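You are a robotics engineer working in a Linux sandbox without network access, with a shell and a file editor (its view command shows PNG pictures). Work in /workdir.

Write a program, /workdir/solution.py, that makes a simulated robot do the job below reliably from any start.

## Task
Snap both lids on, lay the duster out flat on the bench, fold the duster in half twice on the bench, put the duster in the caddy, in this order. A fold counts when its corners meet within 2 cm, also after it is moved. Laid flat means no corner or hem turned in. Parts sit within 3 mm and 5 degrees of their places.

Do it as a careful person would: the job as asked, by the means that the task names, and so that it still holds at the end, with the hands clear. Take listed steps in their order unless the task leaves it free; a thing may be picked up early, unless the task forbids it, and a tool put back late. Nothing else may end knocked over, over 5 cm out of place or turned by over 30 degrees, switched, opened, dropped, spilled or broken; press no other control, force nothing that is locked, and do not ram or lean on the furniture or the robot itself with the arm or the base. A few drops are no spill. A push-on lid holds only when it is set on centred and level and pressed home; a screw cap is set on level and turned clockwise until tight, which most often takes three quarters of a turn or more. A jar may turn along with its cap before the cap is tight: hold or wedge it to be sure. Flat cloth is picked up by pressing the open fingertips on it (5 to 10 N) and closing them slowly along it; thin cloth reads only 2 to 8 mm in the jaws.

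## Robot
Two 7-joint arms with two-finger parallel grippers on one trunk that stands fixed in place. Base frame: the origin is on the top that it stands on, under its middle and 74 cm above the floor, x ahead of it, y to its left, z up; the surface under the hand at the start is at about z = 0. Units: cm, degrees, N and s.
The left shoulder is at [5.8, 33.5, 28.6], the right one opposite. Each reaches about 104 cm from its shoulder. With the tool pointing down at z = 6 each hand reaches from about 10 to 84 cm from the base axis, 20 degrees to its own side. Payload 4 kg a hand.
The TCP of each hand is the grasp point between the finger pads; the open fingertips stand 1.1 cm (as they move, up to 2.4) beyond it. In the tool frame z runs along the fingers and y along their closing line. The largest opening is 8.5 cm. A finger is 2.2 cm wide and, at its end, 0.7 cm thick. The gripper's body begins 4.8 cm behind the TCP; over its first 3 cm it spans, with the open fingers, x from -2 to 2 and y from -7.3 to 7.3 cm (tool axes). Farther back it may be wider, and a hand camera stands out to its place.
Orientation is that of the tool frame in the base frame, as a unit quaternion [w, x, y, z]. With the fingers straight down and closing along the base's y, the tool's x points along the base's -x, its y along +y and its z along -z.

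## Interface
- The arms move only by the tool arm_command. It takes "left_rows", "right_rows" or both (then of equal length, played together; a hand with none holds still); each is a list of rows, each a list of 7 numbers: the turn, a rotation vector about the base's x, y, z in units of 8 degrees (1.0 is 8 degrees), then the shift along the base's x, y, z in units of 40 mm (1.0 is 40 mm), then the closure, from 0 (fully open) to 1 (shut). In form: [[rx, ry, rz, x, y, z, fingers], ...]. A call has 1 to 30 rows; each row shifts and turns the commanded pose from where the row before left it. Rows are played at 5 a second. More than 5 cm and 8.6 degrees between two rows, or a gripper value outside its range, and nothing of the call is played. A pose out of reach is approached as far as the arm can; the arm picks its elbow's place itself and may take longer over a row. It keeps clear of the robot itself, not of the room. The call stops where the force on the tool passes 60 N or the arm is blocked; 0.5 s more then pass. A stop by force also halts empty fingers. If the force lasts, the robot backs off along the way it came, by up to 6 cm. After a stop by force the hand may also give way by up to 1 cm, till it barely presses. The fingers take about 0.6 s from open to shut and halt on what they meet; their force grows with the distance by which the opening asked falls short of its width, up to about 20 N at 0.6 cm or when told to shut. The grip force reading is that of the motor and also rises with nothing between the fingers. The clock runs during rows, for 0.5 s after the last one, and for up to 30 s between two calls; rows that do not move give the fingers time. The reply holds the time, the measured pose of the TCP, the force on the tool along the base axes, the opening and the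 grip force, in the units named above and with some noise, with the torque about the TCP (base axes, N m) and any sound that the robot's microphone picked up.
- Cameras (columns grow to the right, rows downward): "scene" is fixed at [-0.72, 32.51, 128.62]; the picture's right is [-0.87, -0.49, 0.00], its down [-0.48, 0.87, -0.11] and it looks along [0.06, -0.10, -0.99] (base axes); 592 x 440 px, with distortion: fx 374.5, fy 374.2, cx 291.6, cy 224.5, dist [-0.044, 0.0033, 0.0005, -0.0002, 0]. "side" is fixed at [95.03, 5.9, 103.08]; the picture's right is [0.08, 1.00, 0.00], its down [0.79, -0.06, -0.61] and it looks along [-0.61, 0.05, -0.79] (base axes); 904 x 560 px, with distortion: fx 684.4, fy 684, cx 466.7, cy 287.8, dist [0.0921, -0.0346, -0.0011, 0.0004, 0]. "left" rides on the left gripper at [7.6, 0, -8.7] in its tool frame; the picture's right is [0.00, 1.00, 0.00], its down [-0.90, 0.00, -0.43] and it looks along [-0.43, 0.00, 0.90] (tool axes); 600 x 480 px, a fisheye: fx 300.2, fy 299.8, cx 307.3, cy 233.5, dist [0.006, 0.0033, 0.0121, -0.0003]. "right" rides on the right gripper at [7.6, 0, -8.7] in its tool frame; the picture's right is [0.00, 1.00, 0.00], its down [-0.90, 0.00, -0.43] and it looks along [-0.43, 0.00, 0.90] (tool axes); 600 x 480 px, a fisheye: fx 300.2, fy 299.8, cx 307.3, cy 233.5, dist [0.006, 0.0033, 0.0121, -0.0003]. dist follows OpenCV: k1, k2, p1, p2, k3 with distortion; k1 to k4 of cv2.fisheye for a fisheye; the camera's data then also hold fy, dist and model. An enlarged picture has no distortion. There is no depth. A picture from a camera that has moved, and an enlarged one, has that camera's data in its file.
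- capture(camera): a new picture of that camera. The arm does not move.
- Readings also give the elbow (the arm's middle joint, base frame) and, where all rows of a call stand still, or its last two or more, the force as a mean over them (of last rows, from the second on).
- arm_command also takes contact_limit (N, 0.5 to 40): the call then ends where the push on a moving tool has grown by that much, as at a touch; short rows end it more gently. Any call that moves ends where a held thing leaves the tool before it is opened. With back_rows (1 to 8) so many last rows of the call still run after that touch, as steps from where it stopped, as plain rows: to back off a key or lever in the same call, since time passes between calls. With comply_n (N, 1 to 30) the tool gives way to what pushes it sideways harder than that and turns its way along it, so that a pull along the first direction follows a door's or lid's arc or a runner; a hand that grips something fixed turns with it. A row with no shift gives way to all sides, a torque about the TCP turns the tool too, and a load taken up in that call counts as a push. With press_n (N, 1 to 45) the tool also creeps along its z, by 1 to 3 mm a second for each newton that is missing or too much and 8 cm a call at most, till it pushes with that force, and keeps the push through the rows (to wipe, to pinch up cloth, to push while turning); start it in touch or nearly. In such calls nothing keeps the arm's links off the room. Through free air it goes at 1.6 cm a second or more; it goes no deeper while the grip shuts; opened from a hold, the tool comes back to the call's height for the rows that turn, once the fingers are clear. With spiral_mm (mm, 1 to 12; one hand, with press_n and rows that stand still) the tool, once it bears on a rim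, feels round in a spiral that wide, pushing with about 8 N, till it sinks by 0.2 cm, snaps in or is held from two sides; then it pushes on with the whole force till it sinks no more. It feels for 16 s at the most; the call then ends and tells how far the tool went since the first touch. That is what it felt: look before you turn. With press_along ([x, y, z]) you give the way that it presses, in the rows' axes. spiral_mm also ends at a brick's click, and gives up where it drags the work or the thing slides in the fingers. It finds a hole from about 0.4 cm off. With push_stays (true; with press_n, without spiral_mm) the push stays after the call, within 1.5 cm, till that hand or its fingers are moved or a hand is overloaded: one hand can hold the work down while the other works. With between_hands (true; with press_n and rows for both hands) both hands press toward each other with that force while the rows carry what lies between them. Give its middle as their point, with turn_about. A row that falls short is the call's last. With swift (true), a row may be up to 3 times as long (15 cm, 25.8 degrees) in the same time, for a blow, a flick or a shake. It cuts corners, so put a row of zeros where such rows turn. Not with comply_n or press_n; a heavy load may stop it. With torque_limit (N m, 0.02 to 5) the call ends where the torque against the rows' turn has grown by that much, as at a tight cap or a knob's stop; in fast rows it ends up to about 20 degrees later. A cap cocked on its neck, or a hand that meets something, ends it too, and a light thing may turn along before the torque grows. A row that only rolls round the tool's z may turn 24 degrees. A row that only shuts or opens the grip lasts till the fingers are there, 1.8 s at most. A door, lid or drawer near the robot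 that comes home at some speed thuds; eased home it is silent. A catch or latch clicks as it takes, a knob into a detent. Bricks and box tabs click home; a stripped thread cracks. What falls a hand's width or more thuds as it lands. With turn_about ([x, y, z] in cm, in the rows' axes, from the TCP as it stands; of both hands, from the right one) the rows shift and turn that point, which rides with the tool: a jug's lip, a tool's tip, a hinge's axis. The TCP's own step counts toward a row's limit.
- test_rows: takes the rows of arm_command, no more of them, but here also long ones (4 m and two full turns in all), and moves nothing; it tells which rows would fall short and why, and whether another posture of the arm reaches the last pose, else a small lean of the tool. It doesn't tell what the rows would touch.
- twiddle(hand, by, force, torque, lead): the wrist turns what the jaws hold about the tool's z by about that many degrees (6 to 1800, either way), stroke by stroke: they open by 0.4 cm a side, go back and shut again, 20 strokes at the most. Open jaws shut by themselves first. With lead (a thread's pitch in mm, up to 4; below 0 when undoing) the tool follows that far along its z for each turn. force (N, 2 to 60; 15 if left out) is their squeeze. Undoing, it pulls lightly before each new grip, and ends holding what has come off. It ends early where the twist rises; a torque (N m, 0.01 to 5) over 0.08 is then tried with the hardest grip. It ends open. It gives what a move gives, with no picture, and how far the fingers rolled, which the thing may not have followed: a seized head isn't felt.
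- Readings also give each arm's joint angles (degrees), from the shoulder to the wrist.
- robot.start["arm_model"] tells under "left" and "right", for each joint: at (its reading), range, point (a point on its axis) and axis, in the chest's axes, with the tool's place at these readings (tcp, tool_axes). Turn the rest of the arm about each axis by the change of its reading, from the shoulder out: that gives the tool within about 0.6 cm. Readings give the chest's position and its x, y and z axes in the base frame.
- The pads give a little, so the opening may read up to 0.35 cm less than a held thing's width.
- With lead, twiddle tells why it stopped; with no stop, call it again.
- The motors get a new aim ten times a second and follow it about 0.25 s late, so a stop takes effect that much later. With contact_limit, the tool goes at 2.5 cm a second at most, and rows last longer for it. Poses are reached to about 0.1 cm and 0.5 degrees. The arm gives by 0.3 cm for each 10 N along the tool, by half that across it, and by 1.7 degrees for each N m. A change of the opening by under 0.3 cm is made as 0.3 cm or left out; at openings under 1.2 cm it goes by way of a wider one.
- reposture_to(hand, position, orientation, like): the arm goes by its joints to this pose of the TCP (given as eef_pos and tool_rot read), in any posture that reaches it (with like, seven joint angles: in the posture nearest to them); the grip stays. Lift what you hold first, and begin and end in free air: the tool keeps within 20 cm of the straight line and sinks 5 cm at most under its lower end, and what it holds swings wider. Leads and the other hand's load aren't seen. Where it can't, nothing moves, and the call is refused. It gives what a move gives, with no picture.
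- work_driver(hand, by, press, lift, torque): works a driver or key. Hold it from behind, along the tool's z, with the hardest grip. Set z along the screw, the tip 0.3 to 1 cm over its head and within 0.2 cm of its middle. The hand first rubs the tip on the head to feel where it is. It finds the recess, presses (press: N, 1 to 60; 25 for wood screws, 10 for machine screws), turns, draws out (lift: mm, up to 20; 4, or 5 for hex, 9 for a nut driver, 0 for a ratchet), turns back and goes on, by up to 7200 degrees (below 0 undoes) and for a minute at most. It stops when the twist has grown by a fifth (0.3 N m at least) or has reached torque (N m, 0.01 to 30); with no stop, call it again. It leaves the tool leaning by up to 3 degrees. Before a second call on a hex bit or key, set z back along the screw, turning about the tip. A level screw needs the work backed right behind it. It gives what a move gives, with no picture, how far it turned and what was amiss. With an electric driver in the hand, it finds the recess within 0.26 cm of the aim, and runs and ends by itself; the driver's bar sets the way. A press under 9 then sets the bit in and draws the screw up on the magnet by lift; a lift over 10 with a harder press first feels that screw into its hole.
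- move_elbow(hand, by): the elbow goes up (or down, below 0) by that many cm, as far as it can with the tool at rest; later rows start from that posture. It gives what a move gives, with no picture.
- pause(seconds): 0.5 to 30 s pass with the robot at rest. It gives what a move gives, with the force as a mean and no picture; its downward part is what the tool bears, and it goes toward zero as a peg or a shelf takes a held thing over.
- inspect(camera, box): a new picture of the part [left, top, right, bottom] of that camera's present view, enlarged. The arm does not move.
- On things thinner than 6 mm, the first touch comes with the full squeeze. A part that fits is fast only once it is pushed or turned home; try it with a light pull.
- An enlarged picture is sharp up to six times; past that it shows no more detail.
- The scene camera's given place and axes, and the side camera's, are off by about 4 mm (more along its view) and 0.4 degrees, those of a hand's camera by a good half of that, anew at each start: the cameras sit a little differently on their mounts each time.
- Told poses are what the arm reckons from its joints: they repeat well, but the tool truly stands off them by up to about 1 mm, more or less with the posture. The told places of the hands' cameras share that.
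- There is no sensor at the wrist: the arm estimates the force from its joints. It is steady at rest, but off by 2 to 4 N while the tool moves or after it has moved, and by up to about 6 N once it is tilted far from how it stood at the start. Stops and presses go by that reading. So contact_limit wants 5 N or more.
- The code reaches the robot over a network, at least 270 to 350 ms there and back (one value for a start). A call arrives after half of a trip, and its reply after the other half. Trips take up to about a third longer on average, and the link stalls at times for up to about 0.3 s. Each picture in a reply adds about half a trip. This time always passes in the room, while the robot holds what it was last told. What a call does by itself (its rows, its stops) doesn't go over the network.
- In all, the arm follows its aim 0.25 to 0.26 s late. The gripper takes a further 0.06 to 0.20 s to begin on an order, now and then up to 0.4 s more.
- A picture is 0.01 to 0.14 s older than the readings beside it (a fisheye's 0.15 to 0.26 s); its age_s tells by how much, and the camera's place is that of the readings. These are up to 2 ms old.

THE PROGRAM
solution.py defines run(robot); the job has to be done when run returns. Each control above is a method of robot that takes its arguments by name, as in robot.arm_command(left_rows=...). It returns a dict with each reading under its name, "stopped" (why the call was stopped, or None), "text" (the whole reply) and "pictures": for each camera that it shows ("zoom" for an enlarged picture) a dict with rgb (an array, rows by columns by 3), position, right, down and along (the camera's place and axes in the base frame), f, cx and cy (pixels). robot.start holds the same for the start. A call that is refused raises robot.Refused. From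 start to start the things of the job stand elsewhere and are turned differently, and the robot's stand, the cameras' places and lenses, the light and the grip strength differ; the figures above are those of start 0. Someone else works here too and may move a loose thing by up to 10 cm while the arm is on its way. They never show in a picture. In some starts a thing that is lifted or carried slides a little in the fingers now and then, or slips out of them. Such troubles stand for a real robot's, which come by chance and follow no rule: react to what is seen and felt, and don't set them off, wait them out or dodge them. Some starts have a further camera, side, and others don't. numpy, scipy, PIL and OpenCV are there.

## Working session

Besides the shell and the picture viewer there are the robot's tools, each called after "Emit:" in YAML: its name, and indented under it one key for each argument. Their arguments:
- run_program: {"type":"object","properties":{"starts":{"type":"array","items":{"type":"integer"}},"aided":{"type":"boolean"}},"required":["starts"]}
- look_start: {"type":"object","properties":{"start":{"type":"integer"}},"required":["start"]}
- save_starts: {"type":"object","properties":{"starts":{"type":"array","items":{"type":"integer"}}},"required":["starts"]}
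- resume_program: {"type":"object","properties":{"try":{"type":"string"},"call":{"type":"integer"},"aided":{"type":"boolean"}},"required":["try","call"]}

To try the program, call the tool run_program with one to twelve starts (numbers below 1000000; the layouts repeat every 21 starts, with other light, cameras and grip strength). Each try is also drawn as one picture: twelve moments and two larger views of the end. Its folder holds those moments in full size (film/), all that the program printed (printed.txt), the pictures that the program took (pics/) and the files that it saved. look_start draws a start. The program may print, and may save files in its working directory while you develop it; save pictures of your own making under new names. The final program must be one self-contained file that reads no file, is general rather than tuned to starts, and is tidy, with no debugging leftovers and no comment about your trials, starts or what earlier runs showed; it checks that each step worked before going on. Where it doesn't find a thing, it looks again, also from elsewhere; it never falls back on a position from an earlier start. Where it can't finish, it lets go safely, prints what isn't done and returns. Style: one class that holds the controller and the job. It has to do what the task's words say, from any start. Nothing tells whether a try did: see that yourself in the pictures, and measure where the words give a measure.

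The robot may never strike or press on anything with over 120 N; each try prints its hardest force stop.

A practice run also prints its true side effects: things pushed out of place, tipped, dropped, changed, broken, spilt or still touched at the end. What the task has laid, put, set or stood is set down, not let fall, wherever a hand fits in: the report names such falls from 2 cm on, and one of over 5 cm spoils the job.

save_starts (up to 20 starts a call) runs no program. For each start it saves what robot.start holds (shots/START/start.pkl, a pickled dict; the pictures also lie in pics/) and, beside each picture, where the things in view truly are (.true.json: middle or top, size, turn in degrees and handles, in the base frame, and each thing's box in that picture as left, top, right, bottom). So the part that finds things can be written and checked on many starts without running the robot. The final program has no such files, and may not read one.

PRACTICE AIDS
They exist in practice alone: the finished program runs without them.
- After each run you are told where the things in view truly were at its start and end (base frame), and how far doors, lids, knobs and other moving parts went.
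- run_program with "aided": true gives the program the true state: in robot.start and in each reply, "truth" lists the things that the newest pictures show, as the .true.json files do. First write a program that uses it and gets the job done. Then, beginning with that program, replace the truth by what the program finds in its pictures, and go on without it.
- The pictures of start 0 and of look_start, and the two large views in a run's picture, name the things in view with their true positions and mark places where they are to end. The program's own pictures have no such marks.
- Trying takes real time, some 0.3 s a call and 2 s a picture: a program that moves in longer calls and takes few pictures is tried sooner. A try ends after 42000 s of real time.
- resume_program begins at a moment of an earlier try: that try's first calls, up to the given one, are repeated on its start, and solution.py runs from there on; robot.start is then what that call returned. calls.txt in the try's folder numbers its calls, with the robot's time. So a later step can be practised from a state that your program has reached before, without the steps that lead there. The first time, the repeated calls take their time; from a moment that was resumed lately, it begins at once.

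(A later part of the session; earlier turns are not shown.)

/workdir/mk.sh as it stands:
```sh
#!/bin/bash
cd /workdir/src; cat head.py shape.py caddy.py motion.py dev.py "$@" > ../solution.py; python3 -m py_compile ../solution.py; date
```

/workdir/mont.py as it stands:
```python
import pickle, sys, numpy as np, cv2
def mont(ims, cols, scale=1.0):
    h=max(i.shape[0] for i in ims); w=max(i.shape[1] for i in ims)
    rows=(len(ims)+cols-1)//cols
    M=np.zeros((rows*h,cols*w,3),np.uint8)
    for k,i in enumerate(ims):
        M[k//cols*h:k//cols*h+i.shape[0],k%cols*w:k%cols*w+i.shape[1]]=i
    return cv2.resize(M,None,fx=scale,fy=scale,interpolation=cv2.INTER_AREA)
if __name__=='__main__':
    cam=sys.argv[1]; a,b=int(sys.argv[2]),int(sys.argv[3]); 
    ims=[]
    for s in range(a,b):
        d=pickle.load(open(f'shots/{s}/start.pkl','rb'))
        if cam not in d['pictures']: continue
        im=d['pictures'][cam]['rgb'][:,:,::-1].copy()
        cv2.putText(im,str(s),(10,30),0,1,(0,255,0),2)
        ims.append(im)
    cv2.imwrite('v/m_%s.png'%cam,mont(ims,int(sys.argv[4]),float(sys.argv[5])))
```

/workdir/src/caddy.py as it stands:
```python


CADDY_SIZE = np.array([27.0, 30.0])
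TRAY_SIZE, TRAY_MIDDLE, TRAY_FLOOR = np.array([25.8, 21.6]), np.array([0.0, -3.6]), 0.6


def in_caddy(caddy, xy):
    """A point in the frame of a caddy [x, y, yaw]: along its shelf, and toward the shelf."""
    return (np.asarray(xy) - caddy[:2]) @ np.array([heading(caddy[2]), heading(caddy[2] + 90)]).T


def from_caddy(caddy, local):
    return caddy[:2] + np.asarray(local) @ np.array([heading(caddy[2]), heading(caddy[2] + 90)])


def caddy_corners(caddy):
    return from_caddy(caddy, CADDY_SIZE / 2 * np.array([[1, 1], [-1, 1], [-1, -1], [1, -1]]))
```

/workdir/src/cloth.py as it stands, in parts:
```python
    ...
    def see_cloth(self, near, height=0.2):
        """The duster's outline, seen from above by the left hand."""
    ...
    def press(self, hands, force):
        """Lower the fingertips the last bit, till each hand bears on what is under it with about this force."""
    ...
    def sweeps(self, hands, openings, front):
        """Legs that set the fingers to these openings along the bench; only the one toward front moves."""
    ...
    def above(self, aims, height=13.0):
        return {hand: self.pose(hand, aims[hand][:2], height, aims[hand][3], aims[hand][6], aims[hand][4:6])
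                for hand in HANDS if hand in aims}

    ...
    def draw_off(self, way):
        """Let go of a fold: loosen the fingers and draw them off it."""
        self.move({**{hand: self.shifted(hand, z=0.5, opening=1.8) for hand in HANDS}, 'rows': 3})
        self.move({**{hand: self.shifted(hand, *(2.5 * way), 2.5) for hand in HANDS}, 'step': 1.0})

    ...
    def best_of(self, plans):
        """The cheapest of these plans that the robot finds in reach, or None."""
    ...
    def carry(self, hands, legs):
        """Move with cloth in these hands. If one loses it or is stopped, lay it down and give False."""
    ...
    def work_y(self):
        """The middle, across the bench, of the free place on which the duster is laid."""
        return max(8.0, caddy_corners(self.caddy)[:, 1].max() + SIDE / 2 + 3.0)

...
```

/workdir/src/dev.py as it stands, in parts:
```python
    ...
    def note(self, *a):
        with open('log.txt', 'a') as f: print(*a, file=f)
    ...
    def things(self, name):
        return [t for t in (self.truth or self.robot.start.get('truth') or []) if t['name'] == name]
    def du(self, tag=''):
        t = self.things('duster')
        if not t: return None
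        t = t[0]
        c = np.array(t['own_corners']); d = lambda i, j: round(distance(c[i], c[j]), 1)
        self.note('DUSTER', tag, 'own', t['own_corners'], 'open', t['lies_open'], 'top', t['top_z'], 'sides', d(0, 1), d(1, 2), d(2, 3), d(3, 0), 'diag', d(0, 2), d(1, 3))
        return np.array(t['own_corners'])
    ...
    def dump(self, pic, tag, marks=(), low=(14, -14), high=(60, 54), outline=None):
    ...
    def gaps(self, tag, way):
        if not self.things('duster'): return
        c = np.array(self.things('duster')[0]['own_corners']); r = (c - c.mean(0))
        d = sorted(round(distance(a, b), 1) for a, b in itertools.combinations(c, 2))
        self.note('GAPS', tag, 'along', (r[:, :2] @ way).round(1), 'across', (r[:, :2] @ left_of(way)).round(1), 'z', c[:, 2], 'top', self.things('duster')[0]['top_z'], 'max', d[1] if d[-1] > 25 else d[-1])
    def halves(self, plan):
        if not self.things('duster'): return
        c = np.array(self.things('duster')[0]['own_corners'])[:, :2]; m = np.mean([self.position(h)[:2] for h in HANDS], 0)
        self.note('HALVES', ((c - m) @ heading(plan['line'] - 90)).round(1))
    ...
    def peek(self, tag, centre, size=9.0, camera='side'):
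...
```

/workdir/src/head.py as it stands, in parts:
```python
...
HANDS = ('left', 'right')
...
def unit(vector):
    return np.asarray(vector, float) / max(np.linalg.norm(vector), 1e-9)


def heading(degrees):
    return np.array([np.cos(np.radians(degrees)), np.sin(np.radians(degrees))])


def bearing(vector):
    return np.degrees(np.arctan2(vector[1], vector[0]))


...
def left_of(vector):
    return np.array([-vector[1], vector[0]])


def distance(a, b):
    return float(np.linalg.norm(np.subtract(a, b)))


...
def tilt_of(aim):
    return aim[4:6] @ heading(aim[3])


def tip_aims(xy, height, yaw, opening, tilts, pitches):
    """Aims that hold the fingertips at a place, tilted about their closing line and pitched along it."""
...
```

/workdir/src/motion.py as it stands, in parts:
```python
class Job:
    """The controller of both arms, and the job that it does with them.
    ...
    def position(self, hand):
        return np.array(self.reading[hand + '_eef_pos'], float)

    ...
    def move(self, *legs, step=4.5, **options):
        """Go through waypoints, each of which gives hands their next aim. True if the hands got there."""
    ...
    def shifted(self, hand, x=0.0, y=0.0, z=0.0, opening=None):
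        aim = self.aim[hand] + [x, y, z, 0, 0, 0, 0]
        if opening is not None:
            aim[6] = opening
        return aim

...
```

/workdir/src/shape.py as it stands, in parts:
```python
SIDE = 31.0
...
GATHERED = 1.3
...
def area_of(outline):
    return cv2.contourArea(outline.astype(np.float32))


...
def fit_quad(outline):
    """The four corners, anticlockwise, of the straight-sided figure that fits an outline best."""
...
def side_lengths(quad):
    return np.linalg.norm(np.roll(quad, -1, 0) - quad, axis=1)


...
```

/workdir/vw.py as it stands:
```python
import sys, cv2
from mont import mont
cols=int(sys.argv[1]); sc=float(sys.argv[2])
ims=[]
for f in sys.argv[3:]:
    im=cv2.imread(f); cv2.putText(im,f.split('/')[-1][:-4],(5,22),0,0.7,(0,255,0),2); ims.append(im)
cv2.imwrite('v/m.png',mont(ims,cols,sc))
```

View /workdir/v/m.png

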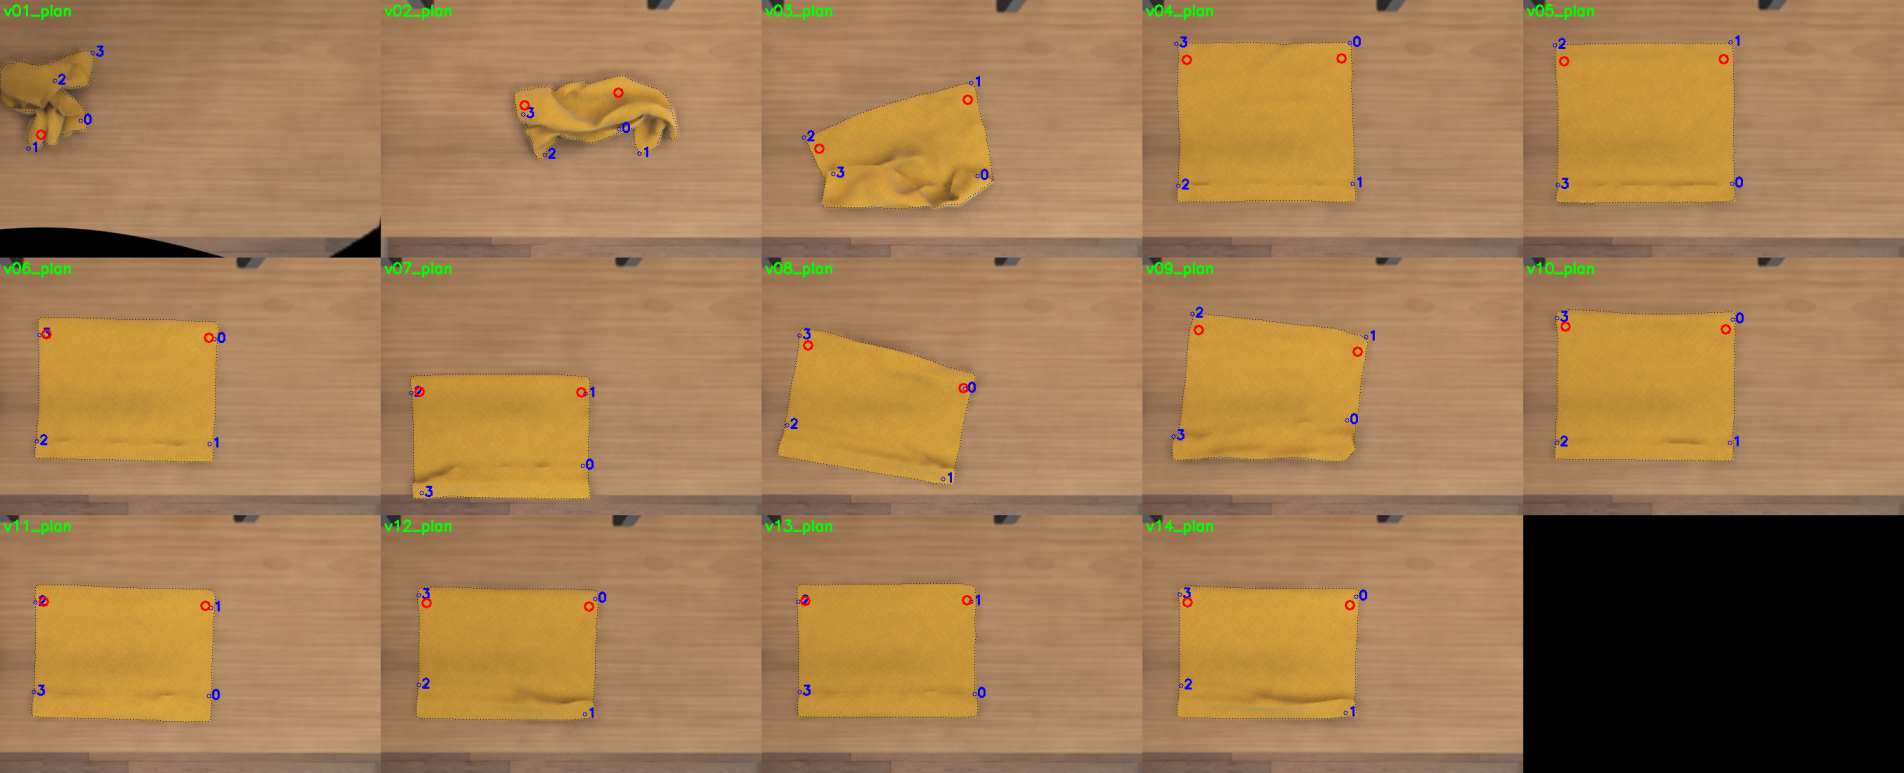

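```bash
cd /workdir && python3 vw.py 7 0.5 runs/029_start19/v*.png runs/029_start0/v*.png runs/029_start14/v0*.png; grep -E '^DUSTER' runs/029_start19/log.txt | tail -7 | cut -c1-140; grep -E '^TEST' runs/029_start18/log.txt | head -2
```

```text
DUSTER hang own [[21.0, 30.1, 31.7], [15.2, 28.7, 24.9], [16.9, 4.9, 30.7], [14.5, 3.0, 26.8]] open 0.17 top 32.6 sides 9.0 24.6 5.0 28.3 di
DUSTER laid own [[53.3, 29.5, 3.1], [43.6, 26.4, 0.9], [49.5, 5.3, 1.7], [45.0, 3.8, 3.4]] open 0.25 top 3.8 sides 10.4 21.9 5.0 27.0 diag 2
DUSTER look own [[54.7, 29.6, 1.3], [43.5, 26.8, 0.5], [50.3, 5.2, 1.3], [43.9, 3.9, 3.3]] open 0.28 top 4.5 sides 11.6 22.7 6.8 27.9 diag 2
DUSTER pinched own [[54.9, 31.2, 2.6], [48.4, 27.0, 0.6], [49.1, 4.9, 2.0], [45.1, 4.3, 3.3]] open 0.24 top 6.1 sides 8.0 22.2 4.2 28.6 diag
DUSTER hang own [[22.5, 29.0, 29.5], [16.7, 25.6, 27.4], [20.5, 2.6, 25.9], [17.0, 0.8, 30.1]] open 0.18 top 31.6 sides 7.0 23.4 5.8 28.7 di
DUSTER laid own [[61.2, 29.3, 0.6], [54.2, 24.9, 0.9], [58.2, 6.0, -0.7], [55.2, 1.4, 1.3]] open 0.29 top 4.2 sides 8.3 19.4 5.8 28.5 diag 2
DUSTER released own [[53.3, 24.8, -42.4], [62.3, 23.3, -45.3], [54.2, 0.0, -32.5], [55.8, 2.6, -22.6]] open 0.27 top -18.2 sides 9.6 27.8 10
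TEST left hand would fall short: row 8, 9 (row 8: the arm would meet the other arm; short by 2.2 cm and 0.0 degrees; another posture of the arm reaches the last pose)
TEST left hand would fall short: row 8, 9 (row 8: the arm would meet the other arm; short by 0.4 cm and 2.0 degrees; another posture of the arm reaches the last pose)
```

View /workdir/v/m.png

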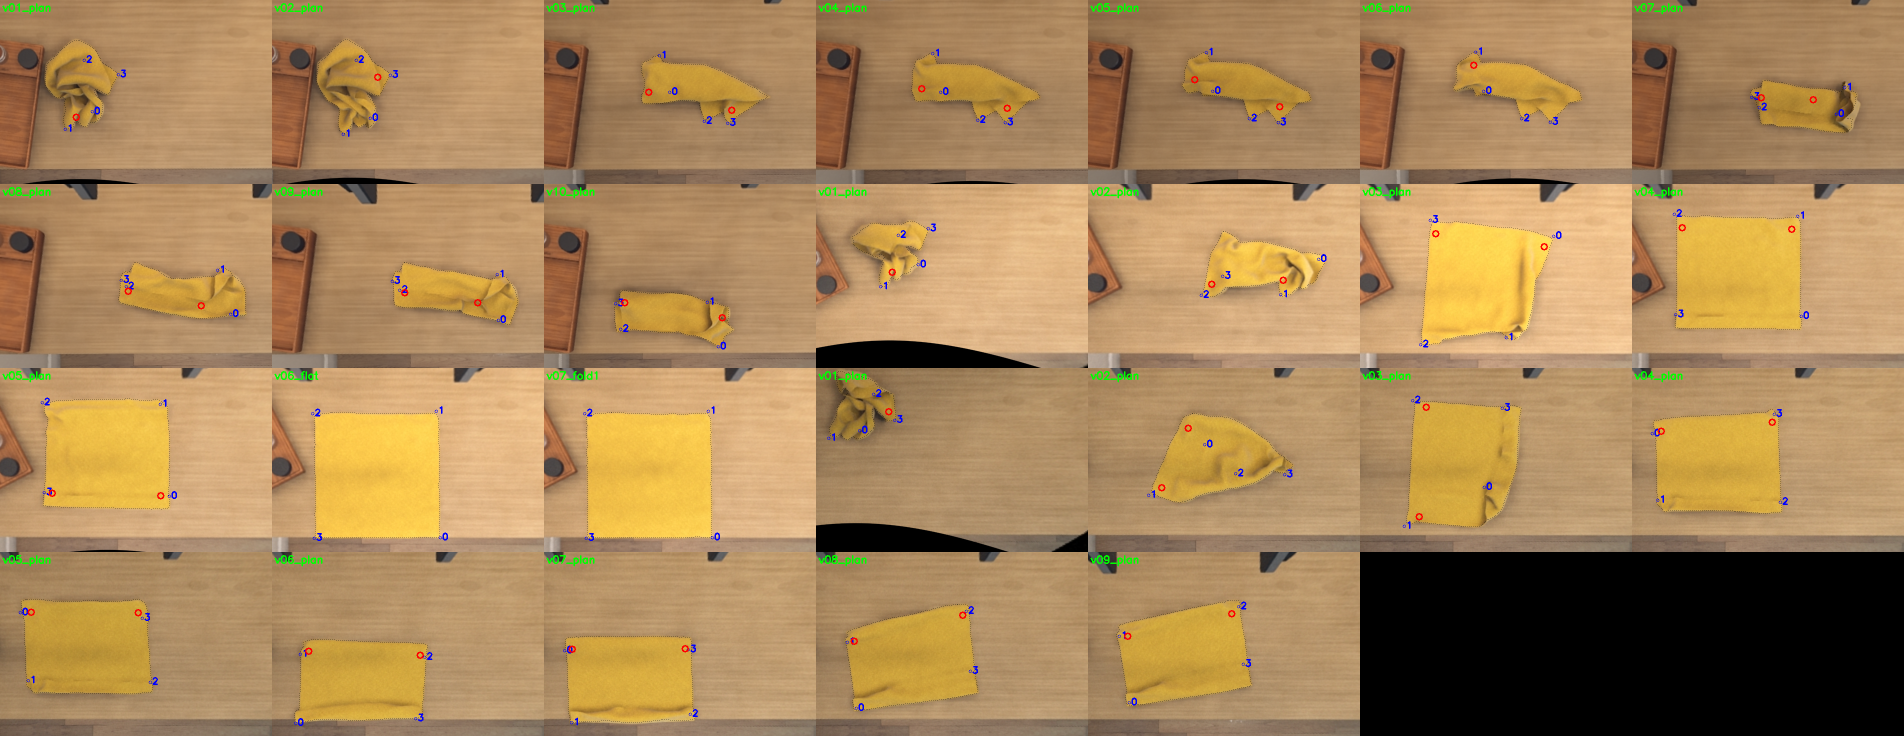

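```bash
cd /workdir && for s in 4 12; do echo == $s; awk '/^SIDES/{n++} n==1' runs/029_start$s/log.txt | cut -c1-235 | sed 's/np.float64//g' | head -24; done; echo; grep -A7 'DUSTER laid' runs/029_start0/log.txt | tail -8 | cut -c1-260; python3 vw.py 4 0.8 $(ls runs/029_start4/v*.png | tail -4) $(ls runs/029_start12/v*.png | tail -5 | head -4)
```

```text
== 4
SIDES True [16.3 31.4 15.1 32.6] area 503
PLAN cost 11 line 122 turn -32 swing -32 span 11.8 tilts [-6, -6]
  . t=301.9 (971s) L [32.3, 16.8, 2.1] y-58 l6 F[-1, 1, 0] w7.92 g0.0 R [39.0, 6.3, 2.1] y-238 l6 F[0, -1, 0] w7.88 g0.0 
  . t=303.0 (974s) L [32.3, 16.8, 1.7] y-58 l6 F[-1, 1, 3] w7.97 g0.2 R [38.9, 6.3, 1.8] y-238 l6 F[1, 0, 2] w7.88 g0.0 
  . t=304.0 (978s) L [32.3, 16.8, 1.6] y-58 l6 F[-1, 0, 5] w7.97 g1.3 R [39.0, 6.3, 1.5] y-238 l6 F[0, -2, 5] w7.92 g1.5 
  . t=305.1 (983s) L [32.3, 16.8, 1.6] y-58 l6 F[-1, 1, 8] w7.99 g2.6 R [39.0, 6.3, 1.5] y-238 l6 F[0, -3, 6] w7.97 g2.2 
  . t=306.1 (987s) R [39.0, 6.3, 1.5] y-238 l6 F[0, -2, 8] w7.97 g2.4 
  . t=312.4 (1019s) L [32.3, 16.8, 3.1] y-58 l6 F[-2, -1, 4] w0.36 g35.9 R [39.0, 6.2, 2.7] y-238 l6 F[0, -1, 1] w0.36 g36.1 
  . t=313.6 (1027s) L [32.2, 16.9, 5.0] y-58 l6 F[1, 0, -2] w0.36 g36.1 R [39.0, 6.2, 4.7] y-238 l6 F[-1, 1, 0] w0.36 g35.3 
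DUSTER pinched own [[21.1, 11.2, 0.4], [42.2, 24.2, 0.1], [42.0, 24.2, 0.8], [22.6, 12.3, 0.3]] open 0.4 top 5.6 sides 24.8 0.7 22.8 1.9 diag 24.6 22.9
PINCH {'left': (5, 0.36, 36.1), 'right': (6, 0.36, 35.3)}
HALVES [-12.4  12.3  12.2 -10.6]
  . t=317.7 (1050s) L [26.5, 17.3, 17.6] y-90 l6 F[0, 1, 0] w0.36 g36.0 R [26.5, 4.9, 17.6] y-270 l6 F[2, -1, 0] w0.36 g36.1 
GAPS hang along [-1.8  0.9  2.6 -1.6] across [ 0.2 -1.2  0.5  0.6] z [1.4 1.2 3.1 3.8] top 18.2 max 4.7
  . t=321.3 (1070s) L [44.5, 17.3, 3.1] y-90 l36 F[-2, -1, 3] w0.36 g35.7 R [44.5, 4.8, 3.0] y-270 l36 F[-1, -1, 2] w0.36 g35.4 
  . t=322.8 (1077s) L [44.5, 17.3, 3.4] y-90 l36 F[-1, 0, -1] w1.76 g0.1 R [44.5, 4.8, 3.5] y-270 l36 F[-1, -1, -1] w1.81 g0.0 
  . t=324.4 (1082s) L [46.9, 17.3, 6.0] y-90 l36 F[-1, 0, -1] w1.76 g0.0 R [47.0, 4.8, 5.9] y-270 l36 F[0, 1, -1] w1.81 g0.1 
GAPS fold2 along [-1.9  1.   0.6  0.2] across [ 0.4 -2.   0.6  0.8] z [1.1 0.1 0.8 0.9] top 2.3 max 3.9
  . t=329.2 (1085s) L [37.3, 11.0, 35.0] y-180 l0 F[0, 0, -2] w8.53 g0.0 R [37.9, -21.1, 26.0] y-270 l0 F[0, -1, 0] w8.48 g0.1 
== 12
SIDES True [15.9 31.6 16.  32.4] area 507
PLAN cost 8 line 122 turn -32 swing -32 span 12.0 tilts [-6, -6]
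  . t=483.3 (1516s) L [32.4, 20.1, 2.1] y-58 l6 F[-1, -1, 0] w7.92 g0.1 R [39.2, 9.4, 2.1] y-238 l6 F[-1, 2, -1] w7.88 g0.0 
  . t=484.3 (1521s) L [32.5, 20.1, 1.8] y-58 l6 F[-1, -2, 1] w7.92 g0.0 R [39.2, 9.5, 1.6] y-238 l6 F[0, 2, 1] w7.92 g0.3 
  . t=485.3 (1525s) L [32.5, 20.0, 1.6] y-58 l6 F[-2, -3, 8] w8.04 g2.8 R [39.2, 9.5, 1.6] y-238 l6 F[0, 1, 4] w7.92 g0.4 
  . t=486.3 (1529s) R [39.3, 9.6, 1.6] y-238 l6 F[0, 0, 6] w7.96 g1.9 
  . t=492.7 (1562s) L [32.4, 20.2, 2.9] y-58 l6 F[0, -2, -2] w0.44 g23.3 R [39.3, 9.4, 2.9] y-238 l6 F[0, 2, 0] w0.36 g22.7 
  . t=493.9 (1569s) L [32.5, 20.2, 4.9] y-58 l6 F[1, -2, -1] w0.44 g22.8 R [39.3, 9.4, 4.8] y-238 l6 F[1, 3, 0] w0.36 g22.9 
DUSTER pinched own [[39.0, 27.9, 0.3], [41.6, 28.0, 0.1], [20.7, 13.5, 0.4], [21.5, 14.4, 0.5]] open 0.41 top 5.5 sides 2.6 25.4 1.2 22.1 diag 23.3 24.3
PINCH {'left': (6, 0.44, 22.8), 'right': (6, 0.36, 22.9)}
HALVES [  9.6  11.9 -13.5 -12.4]
  . t=498.0 (1587s) L [26.5, 20.8, 17.6] y-90 l6 F[1, -1, 0] w0.44 g22.2 R [26.6, 8.3, 17.6] y-270 l6 F[0, 0, 0] w0.36 g22.9 
GAPS hang along [ 0.9  0.8 -0.2 -1.7] across [ 1.4 -0.4 -0.9 -0.1] z [4.  2.6 0.7 2.5] top 18.2 max 4.2
  . t=501.6 (1607s) L [44.5, 20.8, 3.0] y-90 l36 F[-1, 0, 3] w0.44 g22.5 R [44.6, 8.2, 3.0] y-270 l36 F[-2, 2, 2] w0.36 g22.5 
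  . t=503.0 (1616s) L [44.5, 20.8, 3.4] y-90 l36 F[0, -1, -1] w1.76 g0.0 R [44.5, 8.2, 3.4] y-270 l36 F[0, -1, 0] w1.8 g0.1 
  . t=504.6 (1623s) L [47.0, 20.7, 6.0] y-90 l36 F[0, 0, -1] w1.76 g0.0 R [47.0, 8.2, 5.9] y-270 l36 F[0, 1, 0] w1.8 g0.0 
GAPS fold2 along [ 2.   0.5 -1.8 -0.5] across [ 0.5  0.1 -0.7  0.2] z [1.  0.6 0.6 0.9] top 2.9 max 4.0
  . t=509.4 (1627s) L [37.3, 14.5, 34.9] y-180 l0 F[0, 0, -1] w8.48 g0.1 R [38.0, -21.0, 25.8] y-270 l0 F[-1, 2, 0] w8.52 g0.1 

DUSTER laid own [[55.3, 28.1, 1.8], [31.5, 27.1, 0.1], [32.0, -3.8, 0.3], [55.3, -2.9, 2.0]] open 0.8 top 2.8 sides 23.9 30.9 23.4 31.0 diag 39.5 38.3
  . t=207.7 (553s) L [57.7, 26.1, 5.4] y-270 l0 F[0, -1, -1] w4.82 g0.1 R [57.7, -1.0, 5.4] y-90 l0 F[-2, -1, -2] w4.9 g0.2 
DUSTER released own [[59.8, 27.1, 0.7], [31.5, 27.1, 0.1], [32.2, -3.8, 0.3], [58.3, -1.2, -5.7]] open 0.85 top 2.9 sides 28.3 30.9 26.9 29.1 diag 41.4 39.4
  . t=211.8 (558s) L [33.4, 24.0, 3.1] y-180 l5 F[0, 0, -1] w0.0 g15.1 R [33.3, 0.9, 2.9] y-180 l0 F[0, -1, 0] w0.0 g14.2 
  . t=212.9 (563s) L [33.5, 24.0, 2.8] y-180 l5 F[0, 0, -1] w0.0 g15.4 R [33.3, 0.9, 2.6] y-180 l0 F[0, -2, 0] w0.0 g14.2 
  . t=213.9 (568s) L [33.4, 24.0, 2.6] y-180 l5 F[-1, 0, 8] w0.0 g14.7 R [33.3, 1.0, 2.5] y-180 l0 F[-2, -3, 8] w0.0 g14.7 
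  . t=214.9 (573s) L [33.4, 24.0, 2.6] y-180 l5 F[0, 0, 6] w0.0 g14.9 R [33.3, 1.0, 2.5] y-180 l0 F[-2, -3, 7] w0.0 g13.7 
  . t=216.0 (577s) R [33.3, 1.0, 2.5] y-180 l0 F[-2, -2, 5] w0.0 g14.2 
```

View /workdir/v/m.png

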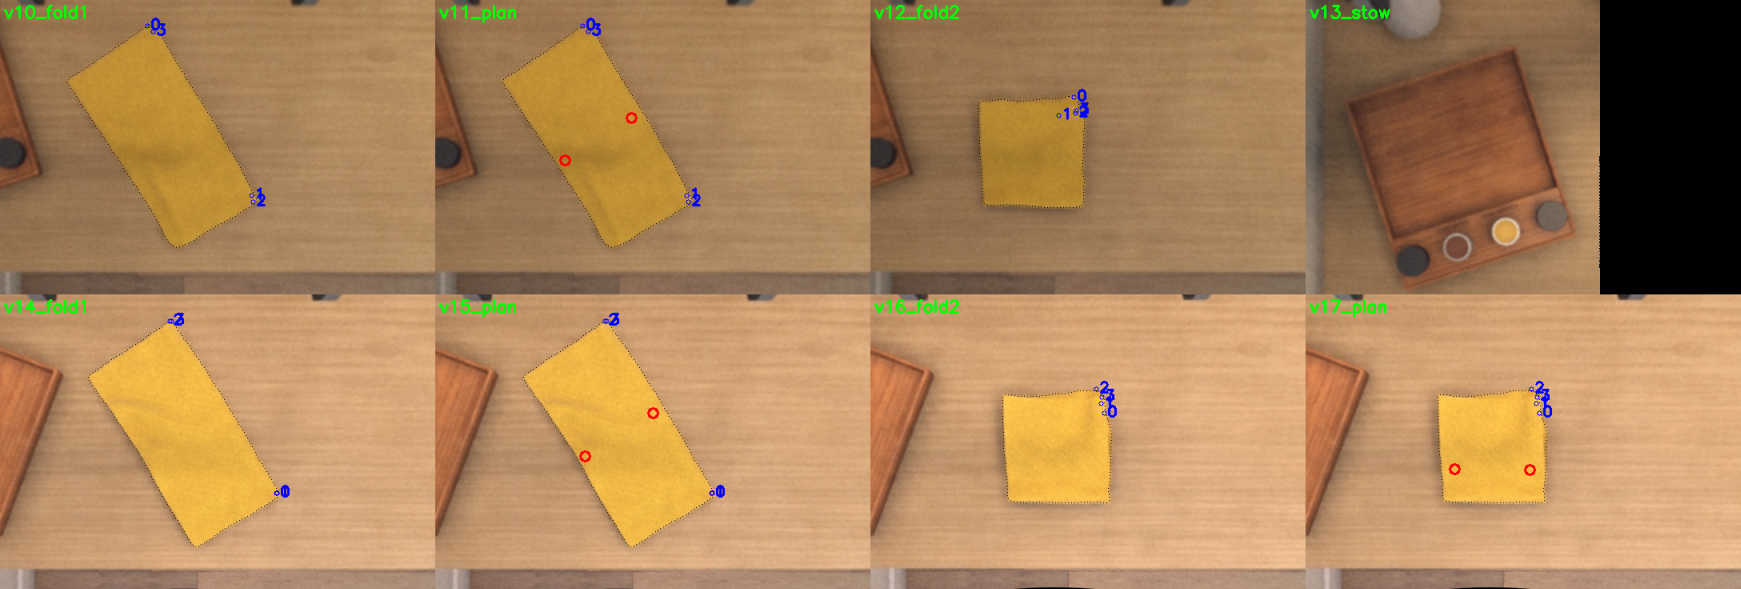

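```bash
cd /workdir && cat > src/y2.py <<'EOF'

    var = dict(bias=(0.4, 0.0))
    def work(self):
        import os
        n = int(os.path.basename(os.getcwd())[:3])
        V = {30: dict(op=8.0, h=3.0, tilt=10, inset=3.5, hover=0.45)}.get(n) or VARS[n]
        self.truth = self.robot.start['truth']
        self.caddy = np.array([35., -25, 0]); self.front_edge = 55.5
        self.outline = outline = self.see_cloth(np.array([37., 10]), 0.3)
        self.du('strip')
        quad = fit_quad(outline)
        middles = (quad + np.roll(quad, -1, 0)) / 2
        way, opening, floor, pitch = heading(0), V['op'], 0.55, 35.0
        lay = {'end': np.array([37.0, self.work_y()]) + 6.5 * way, 'way': way, 'hang': SIDE / 2 + 0.4 - opening / 2, 'drag': 0.0, 'floor': floor, 'pitch': pitch}
        plans = []
        for left, right in zip(middles, np.roll(middles, 2, 0)):
            line = unit(left - right)
            if distance(left, right) < 0.7 * SIDE:
                spots = {'left': left - 2.0 * line, 'right': right + V.get('rin', 1.3) * line}
                plans.append(self.plan(spots, bearing(line), opening, np.zeros(2), bearing(way) + 90, lay))
                if plans[-1]: plans[-1]['ends'] = (left, right)
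        plan = self.best_of(plans)
        low = plan['low']; line = heading(plan['line']); N, C = plan['ends']
        hi = self.above(low, 9.0)
        self.move(self.above(low, 20.0), hi, {'right': low['right'], 'step': 3.0})
        hands = ['right']
        self.press(hands, 8.0)
        legs = self.sweeps(hands, np.linspace(opening, GATHERED, int(np.ceil((opening - GATHERED) / 0.6)) + 1)[1:], plan['front'])
        eased = {hand: legs[-1][hand] + [0, 0, 0.45, 0, 0, 0, 0] for hand in hands}
        shut = {hand: np.array([*eased[hand][:6], 0.0]) for hand in hands}
        self.move(*legs, legs[-1], eased, eased, eased, shut, shut, shut)
        mid = (N + C) / 2
        self.du('gathered'); self.peek('gath', mid, 14.0); self.peek('gathL', mid, 12.0, 'left')
        up = self.shifted('right', z=V['h']); up[4:6] -= V['tilt'] * line
        self.move({'right': up, 'step': 1.0}, {'rows': 2})
        self.du('raised'); self.peek('raised', mid, 14.0); self.peek('raisedL', mid, 12.0, 'left')
        spot = N - V['inset'] * line
        aim = tip_aims(spot, V['hover'], low['left'][3], V.get('lop', 7.0), np.array([tilt_of(low['left'])]), np.zeros(1))[0]
        self.move({'left': np.array([*aim[:2], 9.0, *aim[3:]])}, {'left': aim, 'step': 2.0})
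        self.peek('hover', mid, 14.0)
        legs = self.sweeps(['left'], np.linspace(aim[6], GATHERED, 8)[1:], plan['front'])
        shut = {'left': np.array([*legs[-1]['left'][:6], 0.0])}
        self.move(*legs, legs[-1], shut, shut, shut)
        self.du('both'); self.halves(plan); self.peek('both', mid, 14.0)
        span = np.hypot(distance(self.position('left')[:2], self.position('right')[:2]), V['h']) - 0.2
        self.note('span', span)
        spots = {'left': C + (V.get('rin', 1.3) + span) * line, 'right': C + V.get('rin', 1.3) * line}
        plan = self.plan(spots, bearing(line), opening, np.zeros(2), bearing(way) + 90, lay)
        self.carry(HANDS, plan['lift'] + [{'rows': 3}])
        self.gaps('hang', way); self.peek('hang', [*self.position('left')[:2] + [0, -5], 10], 14.0)
        self.carry(HANDS, plan['legs'])
        self.draw_off(way)
        self.gaps('fold2', way)
        self.outline = self.see_cloth(np.array([37.0, self.work_y()]), 0.5); self.dump(self.seen, 'fold2', outline=self.outline)
        self.note('SIDES', side_lengths(fit_quad(self.outline)).round(1), 'area', round(area_of(self.outline)))

VARS = {}

def run(robot):
    try:
        Job(robot).work()
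    except RuntimeError as error:
        print(error)
EOF
./mk.sh cloth.py y2.py
```

```text
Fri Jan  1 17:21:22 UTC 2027
```

Emit:
resume_program:
  try: "015_start13"
  call: 92
  aided: true

```text
start 13: the program ran to its end; ended at 306 s after 28 calls; force stops 0; side effects: none; picture: runs/030_start13/film.png
truly, at the start (base frame, cm): pot lid middle [38.2, -43.3, 3.0], turned 165.0 degrees; pot lid middle [17.8, -37.7, 3.0], turned 165.0 degrees; duster middle [23.6, -5.3, 2.1], its own corners [[27.3, 0.0, 0.1], [33.7, -6.8, 0.1], [17.6, -1.9, 1.5], [13.8, -1.8, 0.1]], 19% lying open; bench top [16.5, 25.0, 0.0], turned -90.0 degrees; caddy top [31.8, -26.4, 0.6], turned -15.0 degrees; caddy middle [30.9, -29.9, 2.3], turned 165.0 degrees; yellow plug middle [35.8, 65.5, 2.1], turned 90.0 degrees
truly, at the end (base frame, cm): pot lid middle [38.2, -43.3, 3.0], turned 165.0 degrees; pot lid middle [17.8, -37.7, 3.0], turned 165.0 degrees; duster middle [38.9, 9.9, 0.7], its own corners [[30.1, 16.4, 0.7], [32.1, 17.3, 0.5], [33.3, 17.2, 0.1], [32.8, 17.9, 0.3]], 26% lying open; bench top [16.5, 25.0, 0.0], turned -90.0 degrees; caddy top [31.8, -26.4, 0.6], turned -15.0 degrees; caddy middle [30.9, -29.9, 2.3], turned 165.0 degrees
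```

```bash
cd /workdir && cut -c1-200 runs/030_start13/log.txt | sed 's/np.float64//g' | tail -24; python3 vw.py 4 0.9 runs/030_start13/p0*.png runs/030_start13/v*fold2.png
```

```text
  . t=247.4 (0s) L [37.5, 10.0, 35.0] y-180 l0 F[0, 2, -1] w8.51 g0.0 R [38.0, -21.0, 26.0] y-148 l0 F[0, 2, 1] w8.51 g0.0 
DUSTER strip own [[18.6, 10.6, 0.2], [18.4, 11.0, 0.4], [45.2, 27.8, 0.2], [44.9, 27.8, 0.1]] open 0.51 top 1.8 sides 0.5 31.6 0.3 31.4 diag 31.7 31.4
PLAN cost 11 line 122 turn -32 swing -32 span 11.8 tilts [-6, -6]
  . t=253.7 (6s) L [32.5, 18.0, 9.0] y-58 l6 F[1, -1, 0] w7.92 g0.1 R [39.1, 7.6, 2.0] y-238 l6 F[0, 1, 2] w7.92 g0.1 
  . t=254.7 (9s) R [39.2, 7.6, 1.6] y-238 l6 F[0, 1, 2] w7.92 g0.3 
  . t=255.7 (13s) R [39.2, 7.7, 1.6] y-238 l6 F[0, 0, 7] w7.96 g2.7 
  . t=256.7 (17s) R [39.2, 7.7, 1.6] y-238 l6 F[0, 0, 9] w7.96 g2.3 
  . t=267.3 (63s) R [39.2, 7.5, 2.7] y-238 l6 F[1, 2, 1] w0.64 g18.8 
DUSTER gathered own [[20.6, 8.4, 0.2], [20.3, 8.7, 0.4], [45.9, 25.3, 0.2], [45.7, 25.4, 0.1]] open 0.46 top 2.0 sides 0.5 30.5 0.2 30.3 diag 30.4 30.4
  . t=271.0 (87s) R [39.2, 7.6, 5.8] y-238 l16 F[1, 0, 0] w0.64 g18.2 
DUSTER raised own [[21.3, 8.4, 0.2], [21.1, 8.7, 0.4], [45.6, 24.5, 0.2], [45.4, 24.6, 0.1]] open 0.42 top 5.3 sides 0.4 29.2 0.2 29.0 diag 29.1 29.0
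  . t=274.9 (103s) L [33.3, 16.7, 2.3] y-58 l6 F[1, 0, 1] w7.04 g0.2 
  . t=289.1 (169s) L [33.3, 16.8, 3.1] y-58 l6 F[0, -1, 2] w0.35 g39.5 
DUSTER both own [[22.2, 10.8, 0.3], [23.2, 12.7, 0.2], [41.2, 24.8, 0.2], [41.0, 24.9, 0.1]] open 0.36 top 5.2 sides 2.1 21.7 0.2 23.5 diag 23.6 21.6
HALVES [-12.6 -10.8  10.9  10.8]
span 11.163841779961565
  . t=293.8 (200s) L [26.6, 14.2, 17.7] y-90 l8 F[2, -1, -1] w0.35 g39.7 R [26.6, 2.9, 17.5] y-270 l6 F[1, 4, 2] w0.64 g18.5 
GAPS hang along [-0.9 -0.8  1.   0.7] across [-1.1 -0.8  0.8  1. ] z [2.6 4.4 4.6 4.2] top 19.5 max 3.3
  . t=297.9 (225s) L [44.6, 14.2, 3.2] y-90 l36 F[-3, -3, 6] w0.4 g40.1 R [44.6, 2.9, 2.9] y-270 l36 F[1, 3, 2] w0.64 g17.8 
  . t=299.2 (230s) L [44.6, 14.2, 3.6] y-90 l36 F[0, -1, 0] w1.85 g0.0 R [44.5, 2.8, 3.4] y-270 l36 F[2, 2, -1] w1.85 g0.1 
  . t=300.8 (235s) L [47.1, 14.2, 6.2] y-90 l36 F[-1, -1, 0] w1.85 g0.1 R [47.1, 2.9, 5.8] y-270 l36 F[1, 2, 0] w1.85 g0.0 
GAPS fold2 along [-2.   0.   1.2  0.7] across [-0.8  0.1 -0.   0.7] z [0.7 0.5 0.1 0.3] top 2.6 max 3.4
  . t=305.7 (239s) L [37.4, 8.6, 35.1] y-180 l0 F[0, 0, 0] w8.51 g0.1 R [38.0, -20.9, 25.8] y-270 l0 F[2, 3, 0] w8.47 g0.2 
SIDES [14.8 14.9 16.9 16. ] area 241
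```

View /workdir/v/m.png

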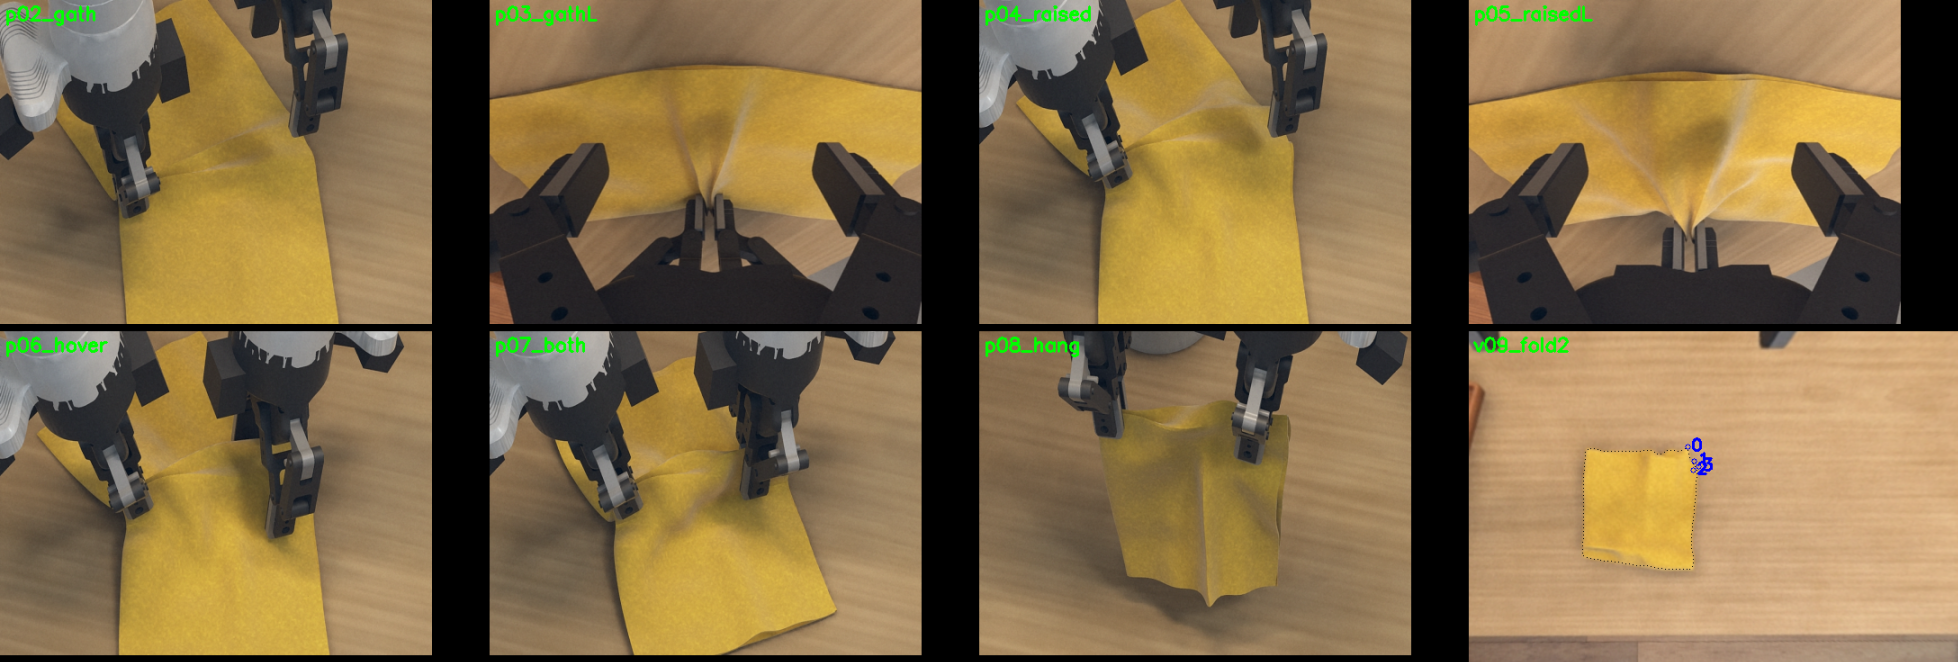

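```bash
cd /workdir && cat > src/y3.py <<'EOF'

    var = dict(bias=(0.4, 0.0))
    def lag(self, tag):
        c = np.array(self.things('duster')[0]['own_corners'])[:, :2]
        self.note('LAG', tag, ((c - self.c0) @ self.ax).round(1), ((c - self.c0) @ left_of(self.ax)).round(1), [self.opening(h) for h in HANDS], [round(self.force(h)[2]) for h in HANDS])
    def work(self):
        self.truth = self.robot.start['truth']
        self.caddy = np.array([35., -25, 0]); self.front_edge = 55.5
        self.outline = outline = self.see_cloth(np.array([37., 10]), 0.3)
        self.du('strip')
        quad = fit_quad(outline)
        middles = (quad + np.roll(quad, -1, 0)) / 2
        way, opening, floor, pitch = heading(0), 8.0, 0.55, 35.0
        lay = {'end': np.array([37.0, self.work_y()]) + 6.5 * way, 'way': way, 'hang': SIDE / 2 + 0.4 - opening / 2, 'drag': 0.0, 'floor': floor, 'pitch': pitch}
        plans = []
        for left, right in zip(middles, np.roll(middles, 2, 0)):
            line = unit(left - right)
            if distance(left, right) < 0.7 * SIDE:
                spots = {'left': left - 2.0 * line, 'right': right + 1.6 * line}
                plans.append(self.plan(spots, bearing(line), opening, np.zeros(2), bearing(way) + 90, lay))
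        plan = self.best_of(plans)
        low = plan['low']; self.ax = heading(plan['line'] - 90)
        self.move(self.above(low, 20.0), self.above(low, 9.0), {**low, 'step': 3.0})
        for force, step in ((3.0, 0.6), (16.0, 0.6), (8.0, 2.0), (8.0, 0.3)):
            self.press(HANDS, force)
            self.c0 = np.array(self.things('duster')[0]['own_corners'])[:, :2]
            self.move(*self.sweeps(HANDS, np.linspace(8.0, 4.0, int(np.ceil(4 / step)) + 1)[1:], plan['front']))
            self.lag(f'f{force} s{step} 4')
            if step == 0.3: break
            self.move(*self.sweeps(HANDS, np.linspace(4.0, 8.0, int(np.ceil(4 / step)) + 1)[1:], plan['front']))
            self.lag(f'f{force} s{step} back')
            self.move({h: self.shifted(h, z=0.3 + force / 25) for h in HANDS})
        for o in (3.0, 2.0, 1.3):
            self.move(*self.sweeps(HANDS, [o + 0.5, o], plan['front'])); self.lag(f'o{o}')
        self.peek('gath', self.position('left'), 5.0); self.peek('gathL', self.position('left') - [0, 0, 1], 4.0, 'left')
        self.move({h: self.shifted(h, z=0.47) for h in HANDS}, {'rows': 2}); self.lag('eased')
        self.move({h: self.shifted(h, opening=0.0) for h in HANDS}, {'rows': 2}); self.lag('shut')
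        self.peek('shutL', self.position('left') - [0, 0, 1], 4.0, 'left')
        self.move({**{h: self.shifted(h, z=2.0) for h in HANDS}, 'step': 1.0}); self.lag('up2')
        self.move({**{h: self.shifted(h, z=3.0) for h in HANDS}, 'step': 1.5}); self.lag('up5')
        self.peek('upL', self.position('left') - [0, 0, 2], 5.0, 'left'); self.peek('upR', self.position('right') - [0, 0, 2], 5.0, 'right')

def run(robot):
    try:
        Job(robot).work()
    except RuntimeError as error:
        print(error)
EOF
./mk.sh cloth.py y3.py
```

```text
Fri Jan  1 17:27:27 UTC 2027
```

Emit:
resume_program:
  try: "015_start13"
  call: 92
  aided: true

```text
start 13: the program ran to its end; ended at 314 s after 44 calls; force stops 0; side effects: duster is still touched; picture: runs/031_start13/film.png
truly, at the start (base frame, cm): pot lid middle [38.2, -43.3, 3.0], turned 165.0 degrees; pot lid middle [17.8, -37.7, 3.0], turned 165.0 degrees; duster middle [23.6, -5.3, 2.1], its own corners [[27.3, 0.0, 0.1], [33.7, -6.8, 0.1], [17.6, -1.9, 1.5], [13.8, -1.8, 0.1]], 19% lying open; bench top [16.5, 25.0, 0.0], turned -90.0 degrees; caddy top [31.8, -26.4, 0.6], turned -15.0 degrees; caddy middle [30.9, -29.9, 2.3], turned 165.0 degrees; yellow plug middle [35.8, 65.5, 2.1], turned 90.0 degrees
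truly, at the end (base frame, cm): pot lid middle [38.2, -43.3, 3.0], turned 165.0 degrees; pot lid middle [17.8, -37.7, 3.0], turned 165.0 degrees; duster middle [35.2, 13.0, 2.7], its own corners [[22.8, 12.7, 0.2], [23.1, 13.6, 0.2], [38.6, 24.6, 0.3], [38.5, 24.7, 0.1]], 33% lying open; bench top [16.5, 25.0, 0.0], turned -90.0 degrees; caddy top [31.8, -26.4, 0.6], turned -15.0 degrees; caddy middle [30.9, -29.9, 2.3], turned 165.0 degrees
```

```bash
cd /workdir && grep LAG runs/031_start13/log.txt;  python3 vw.py 5 0.8 runs/031_start13/p0*.png
```

```text
LAG f3.0 s0.6 4 [ 0.7  1.  -1.3 -1.2] [-0.7 -0.6 -0.4 -0.3] [3.85, 3.92] [-1, 4]
LAG f3.0 s0.6 back [ 0.5  0.8 -1.1 -1. ] [-0.1 -0.   0.2  0.1] [8.01, 8.01] [1, 6]
LAG f16.0 s0.6 4 [ 2.   2.2 -1.8 -1.8] [0.  0.  0.2 0.3] [4.0, 3.96] [16, 14]
LAG f16.0 s0.6 back [ 0.1  0.1 -0.3 -0.4] [-0.2 -0.2  0.3  0.4] [8.16, 8.16] [16, 14]
LAG f8.0 s2.0 4 [ 2.   2.  -1.6 -1.6] [ 0.2  0.2 -0.1 -0.1] [3.87, 3.85] [7, 7]
LAG f8.0 s2.0 back [ 0.1  0.1 -0.1  0.1] [ 0.4  0.4 -0.1 -0.1] [8.07, 8.07] [8, 10]
LAG f8.0 s0.3 4 [ 1.9  2.  -1.7 -1.9] [ 0.1 -0.1  0.   0. ] [4.05, 3.96] [7, 6]
LAG o3.0 [ 2.6  2.6 -2.3 -2.3] [ 0.  -0.1  0.1  0.1] [2.88, 2.93] [8, 6]
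LAG o2.0 [ 2.9  3.1 -3.  -3. ] [-0.1 -0.   0.3  0.3] [2.0, 1.96] [8, 6]
LAG o1.3 [ 2.8  3.  -3.1 -3.2] [-0.3 -0.3  0.1  0. ] [1.32, 1.28] [7, 5]
LAG eased [ 2.4  2.7 -3.3 -3.2] [-0.5 -0.4  0.1  0. ] [1.28, 1.23] [0, 0]
LAG shut [ 2.3  2.6 -3.4 -3.3] [-0.4 -0.4 -0.2 -0.4] [0.92, 0.59] [1, 1]
LAG up2 [ 2.4  2.6 -4.  -4. ] [-0.6 -0.5 -0.1 -0.1] [0.99, 0.59] [-1, 0]
LAG up5 [ 4.1  4.3 -5.9 -5.8] [-0.7 -0.6  0.4  0.4] [0.64, 0.59] [-2, 0]
```

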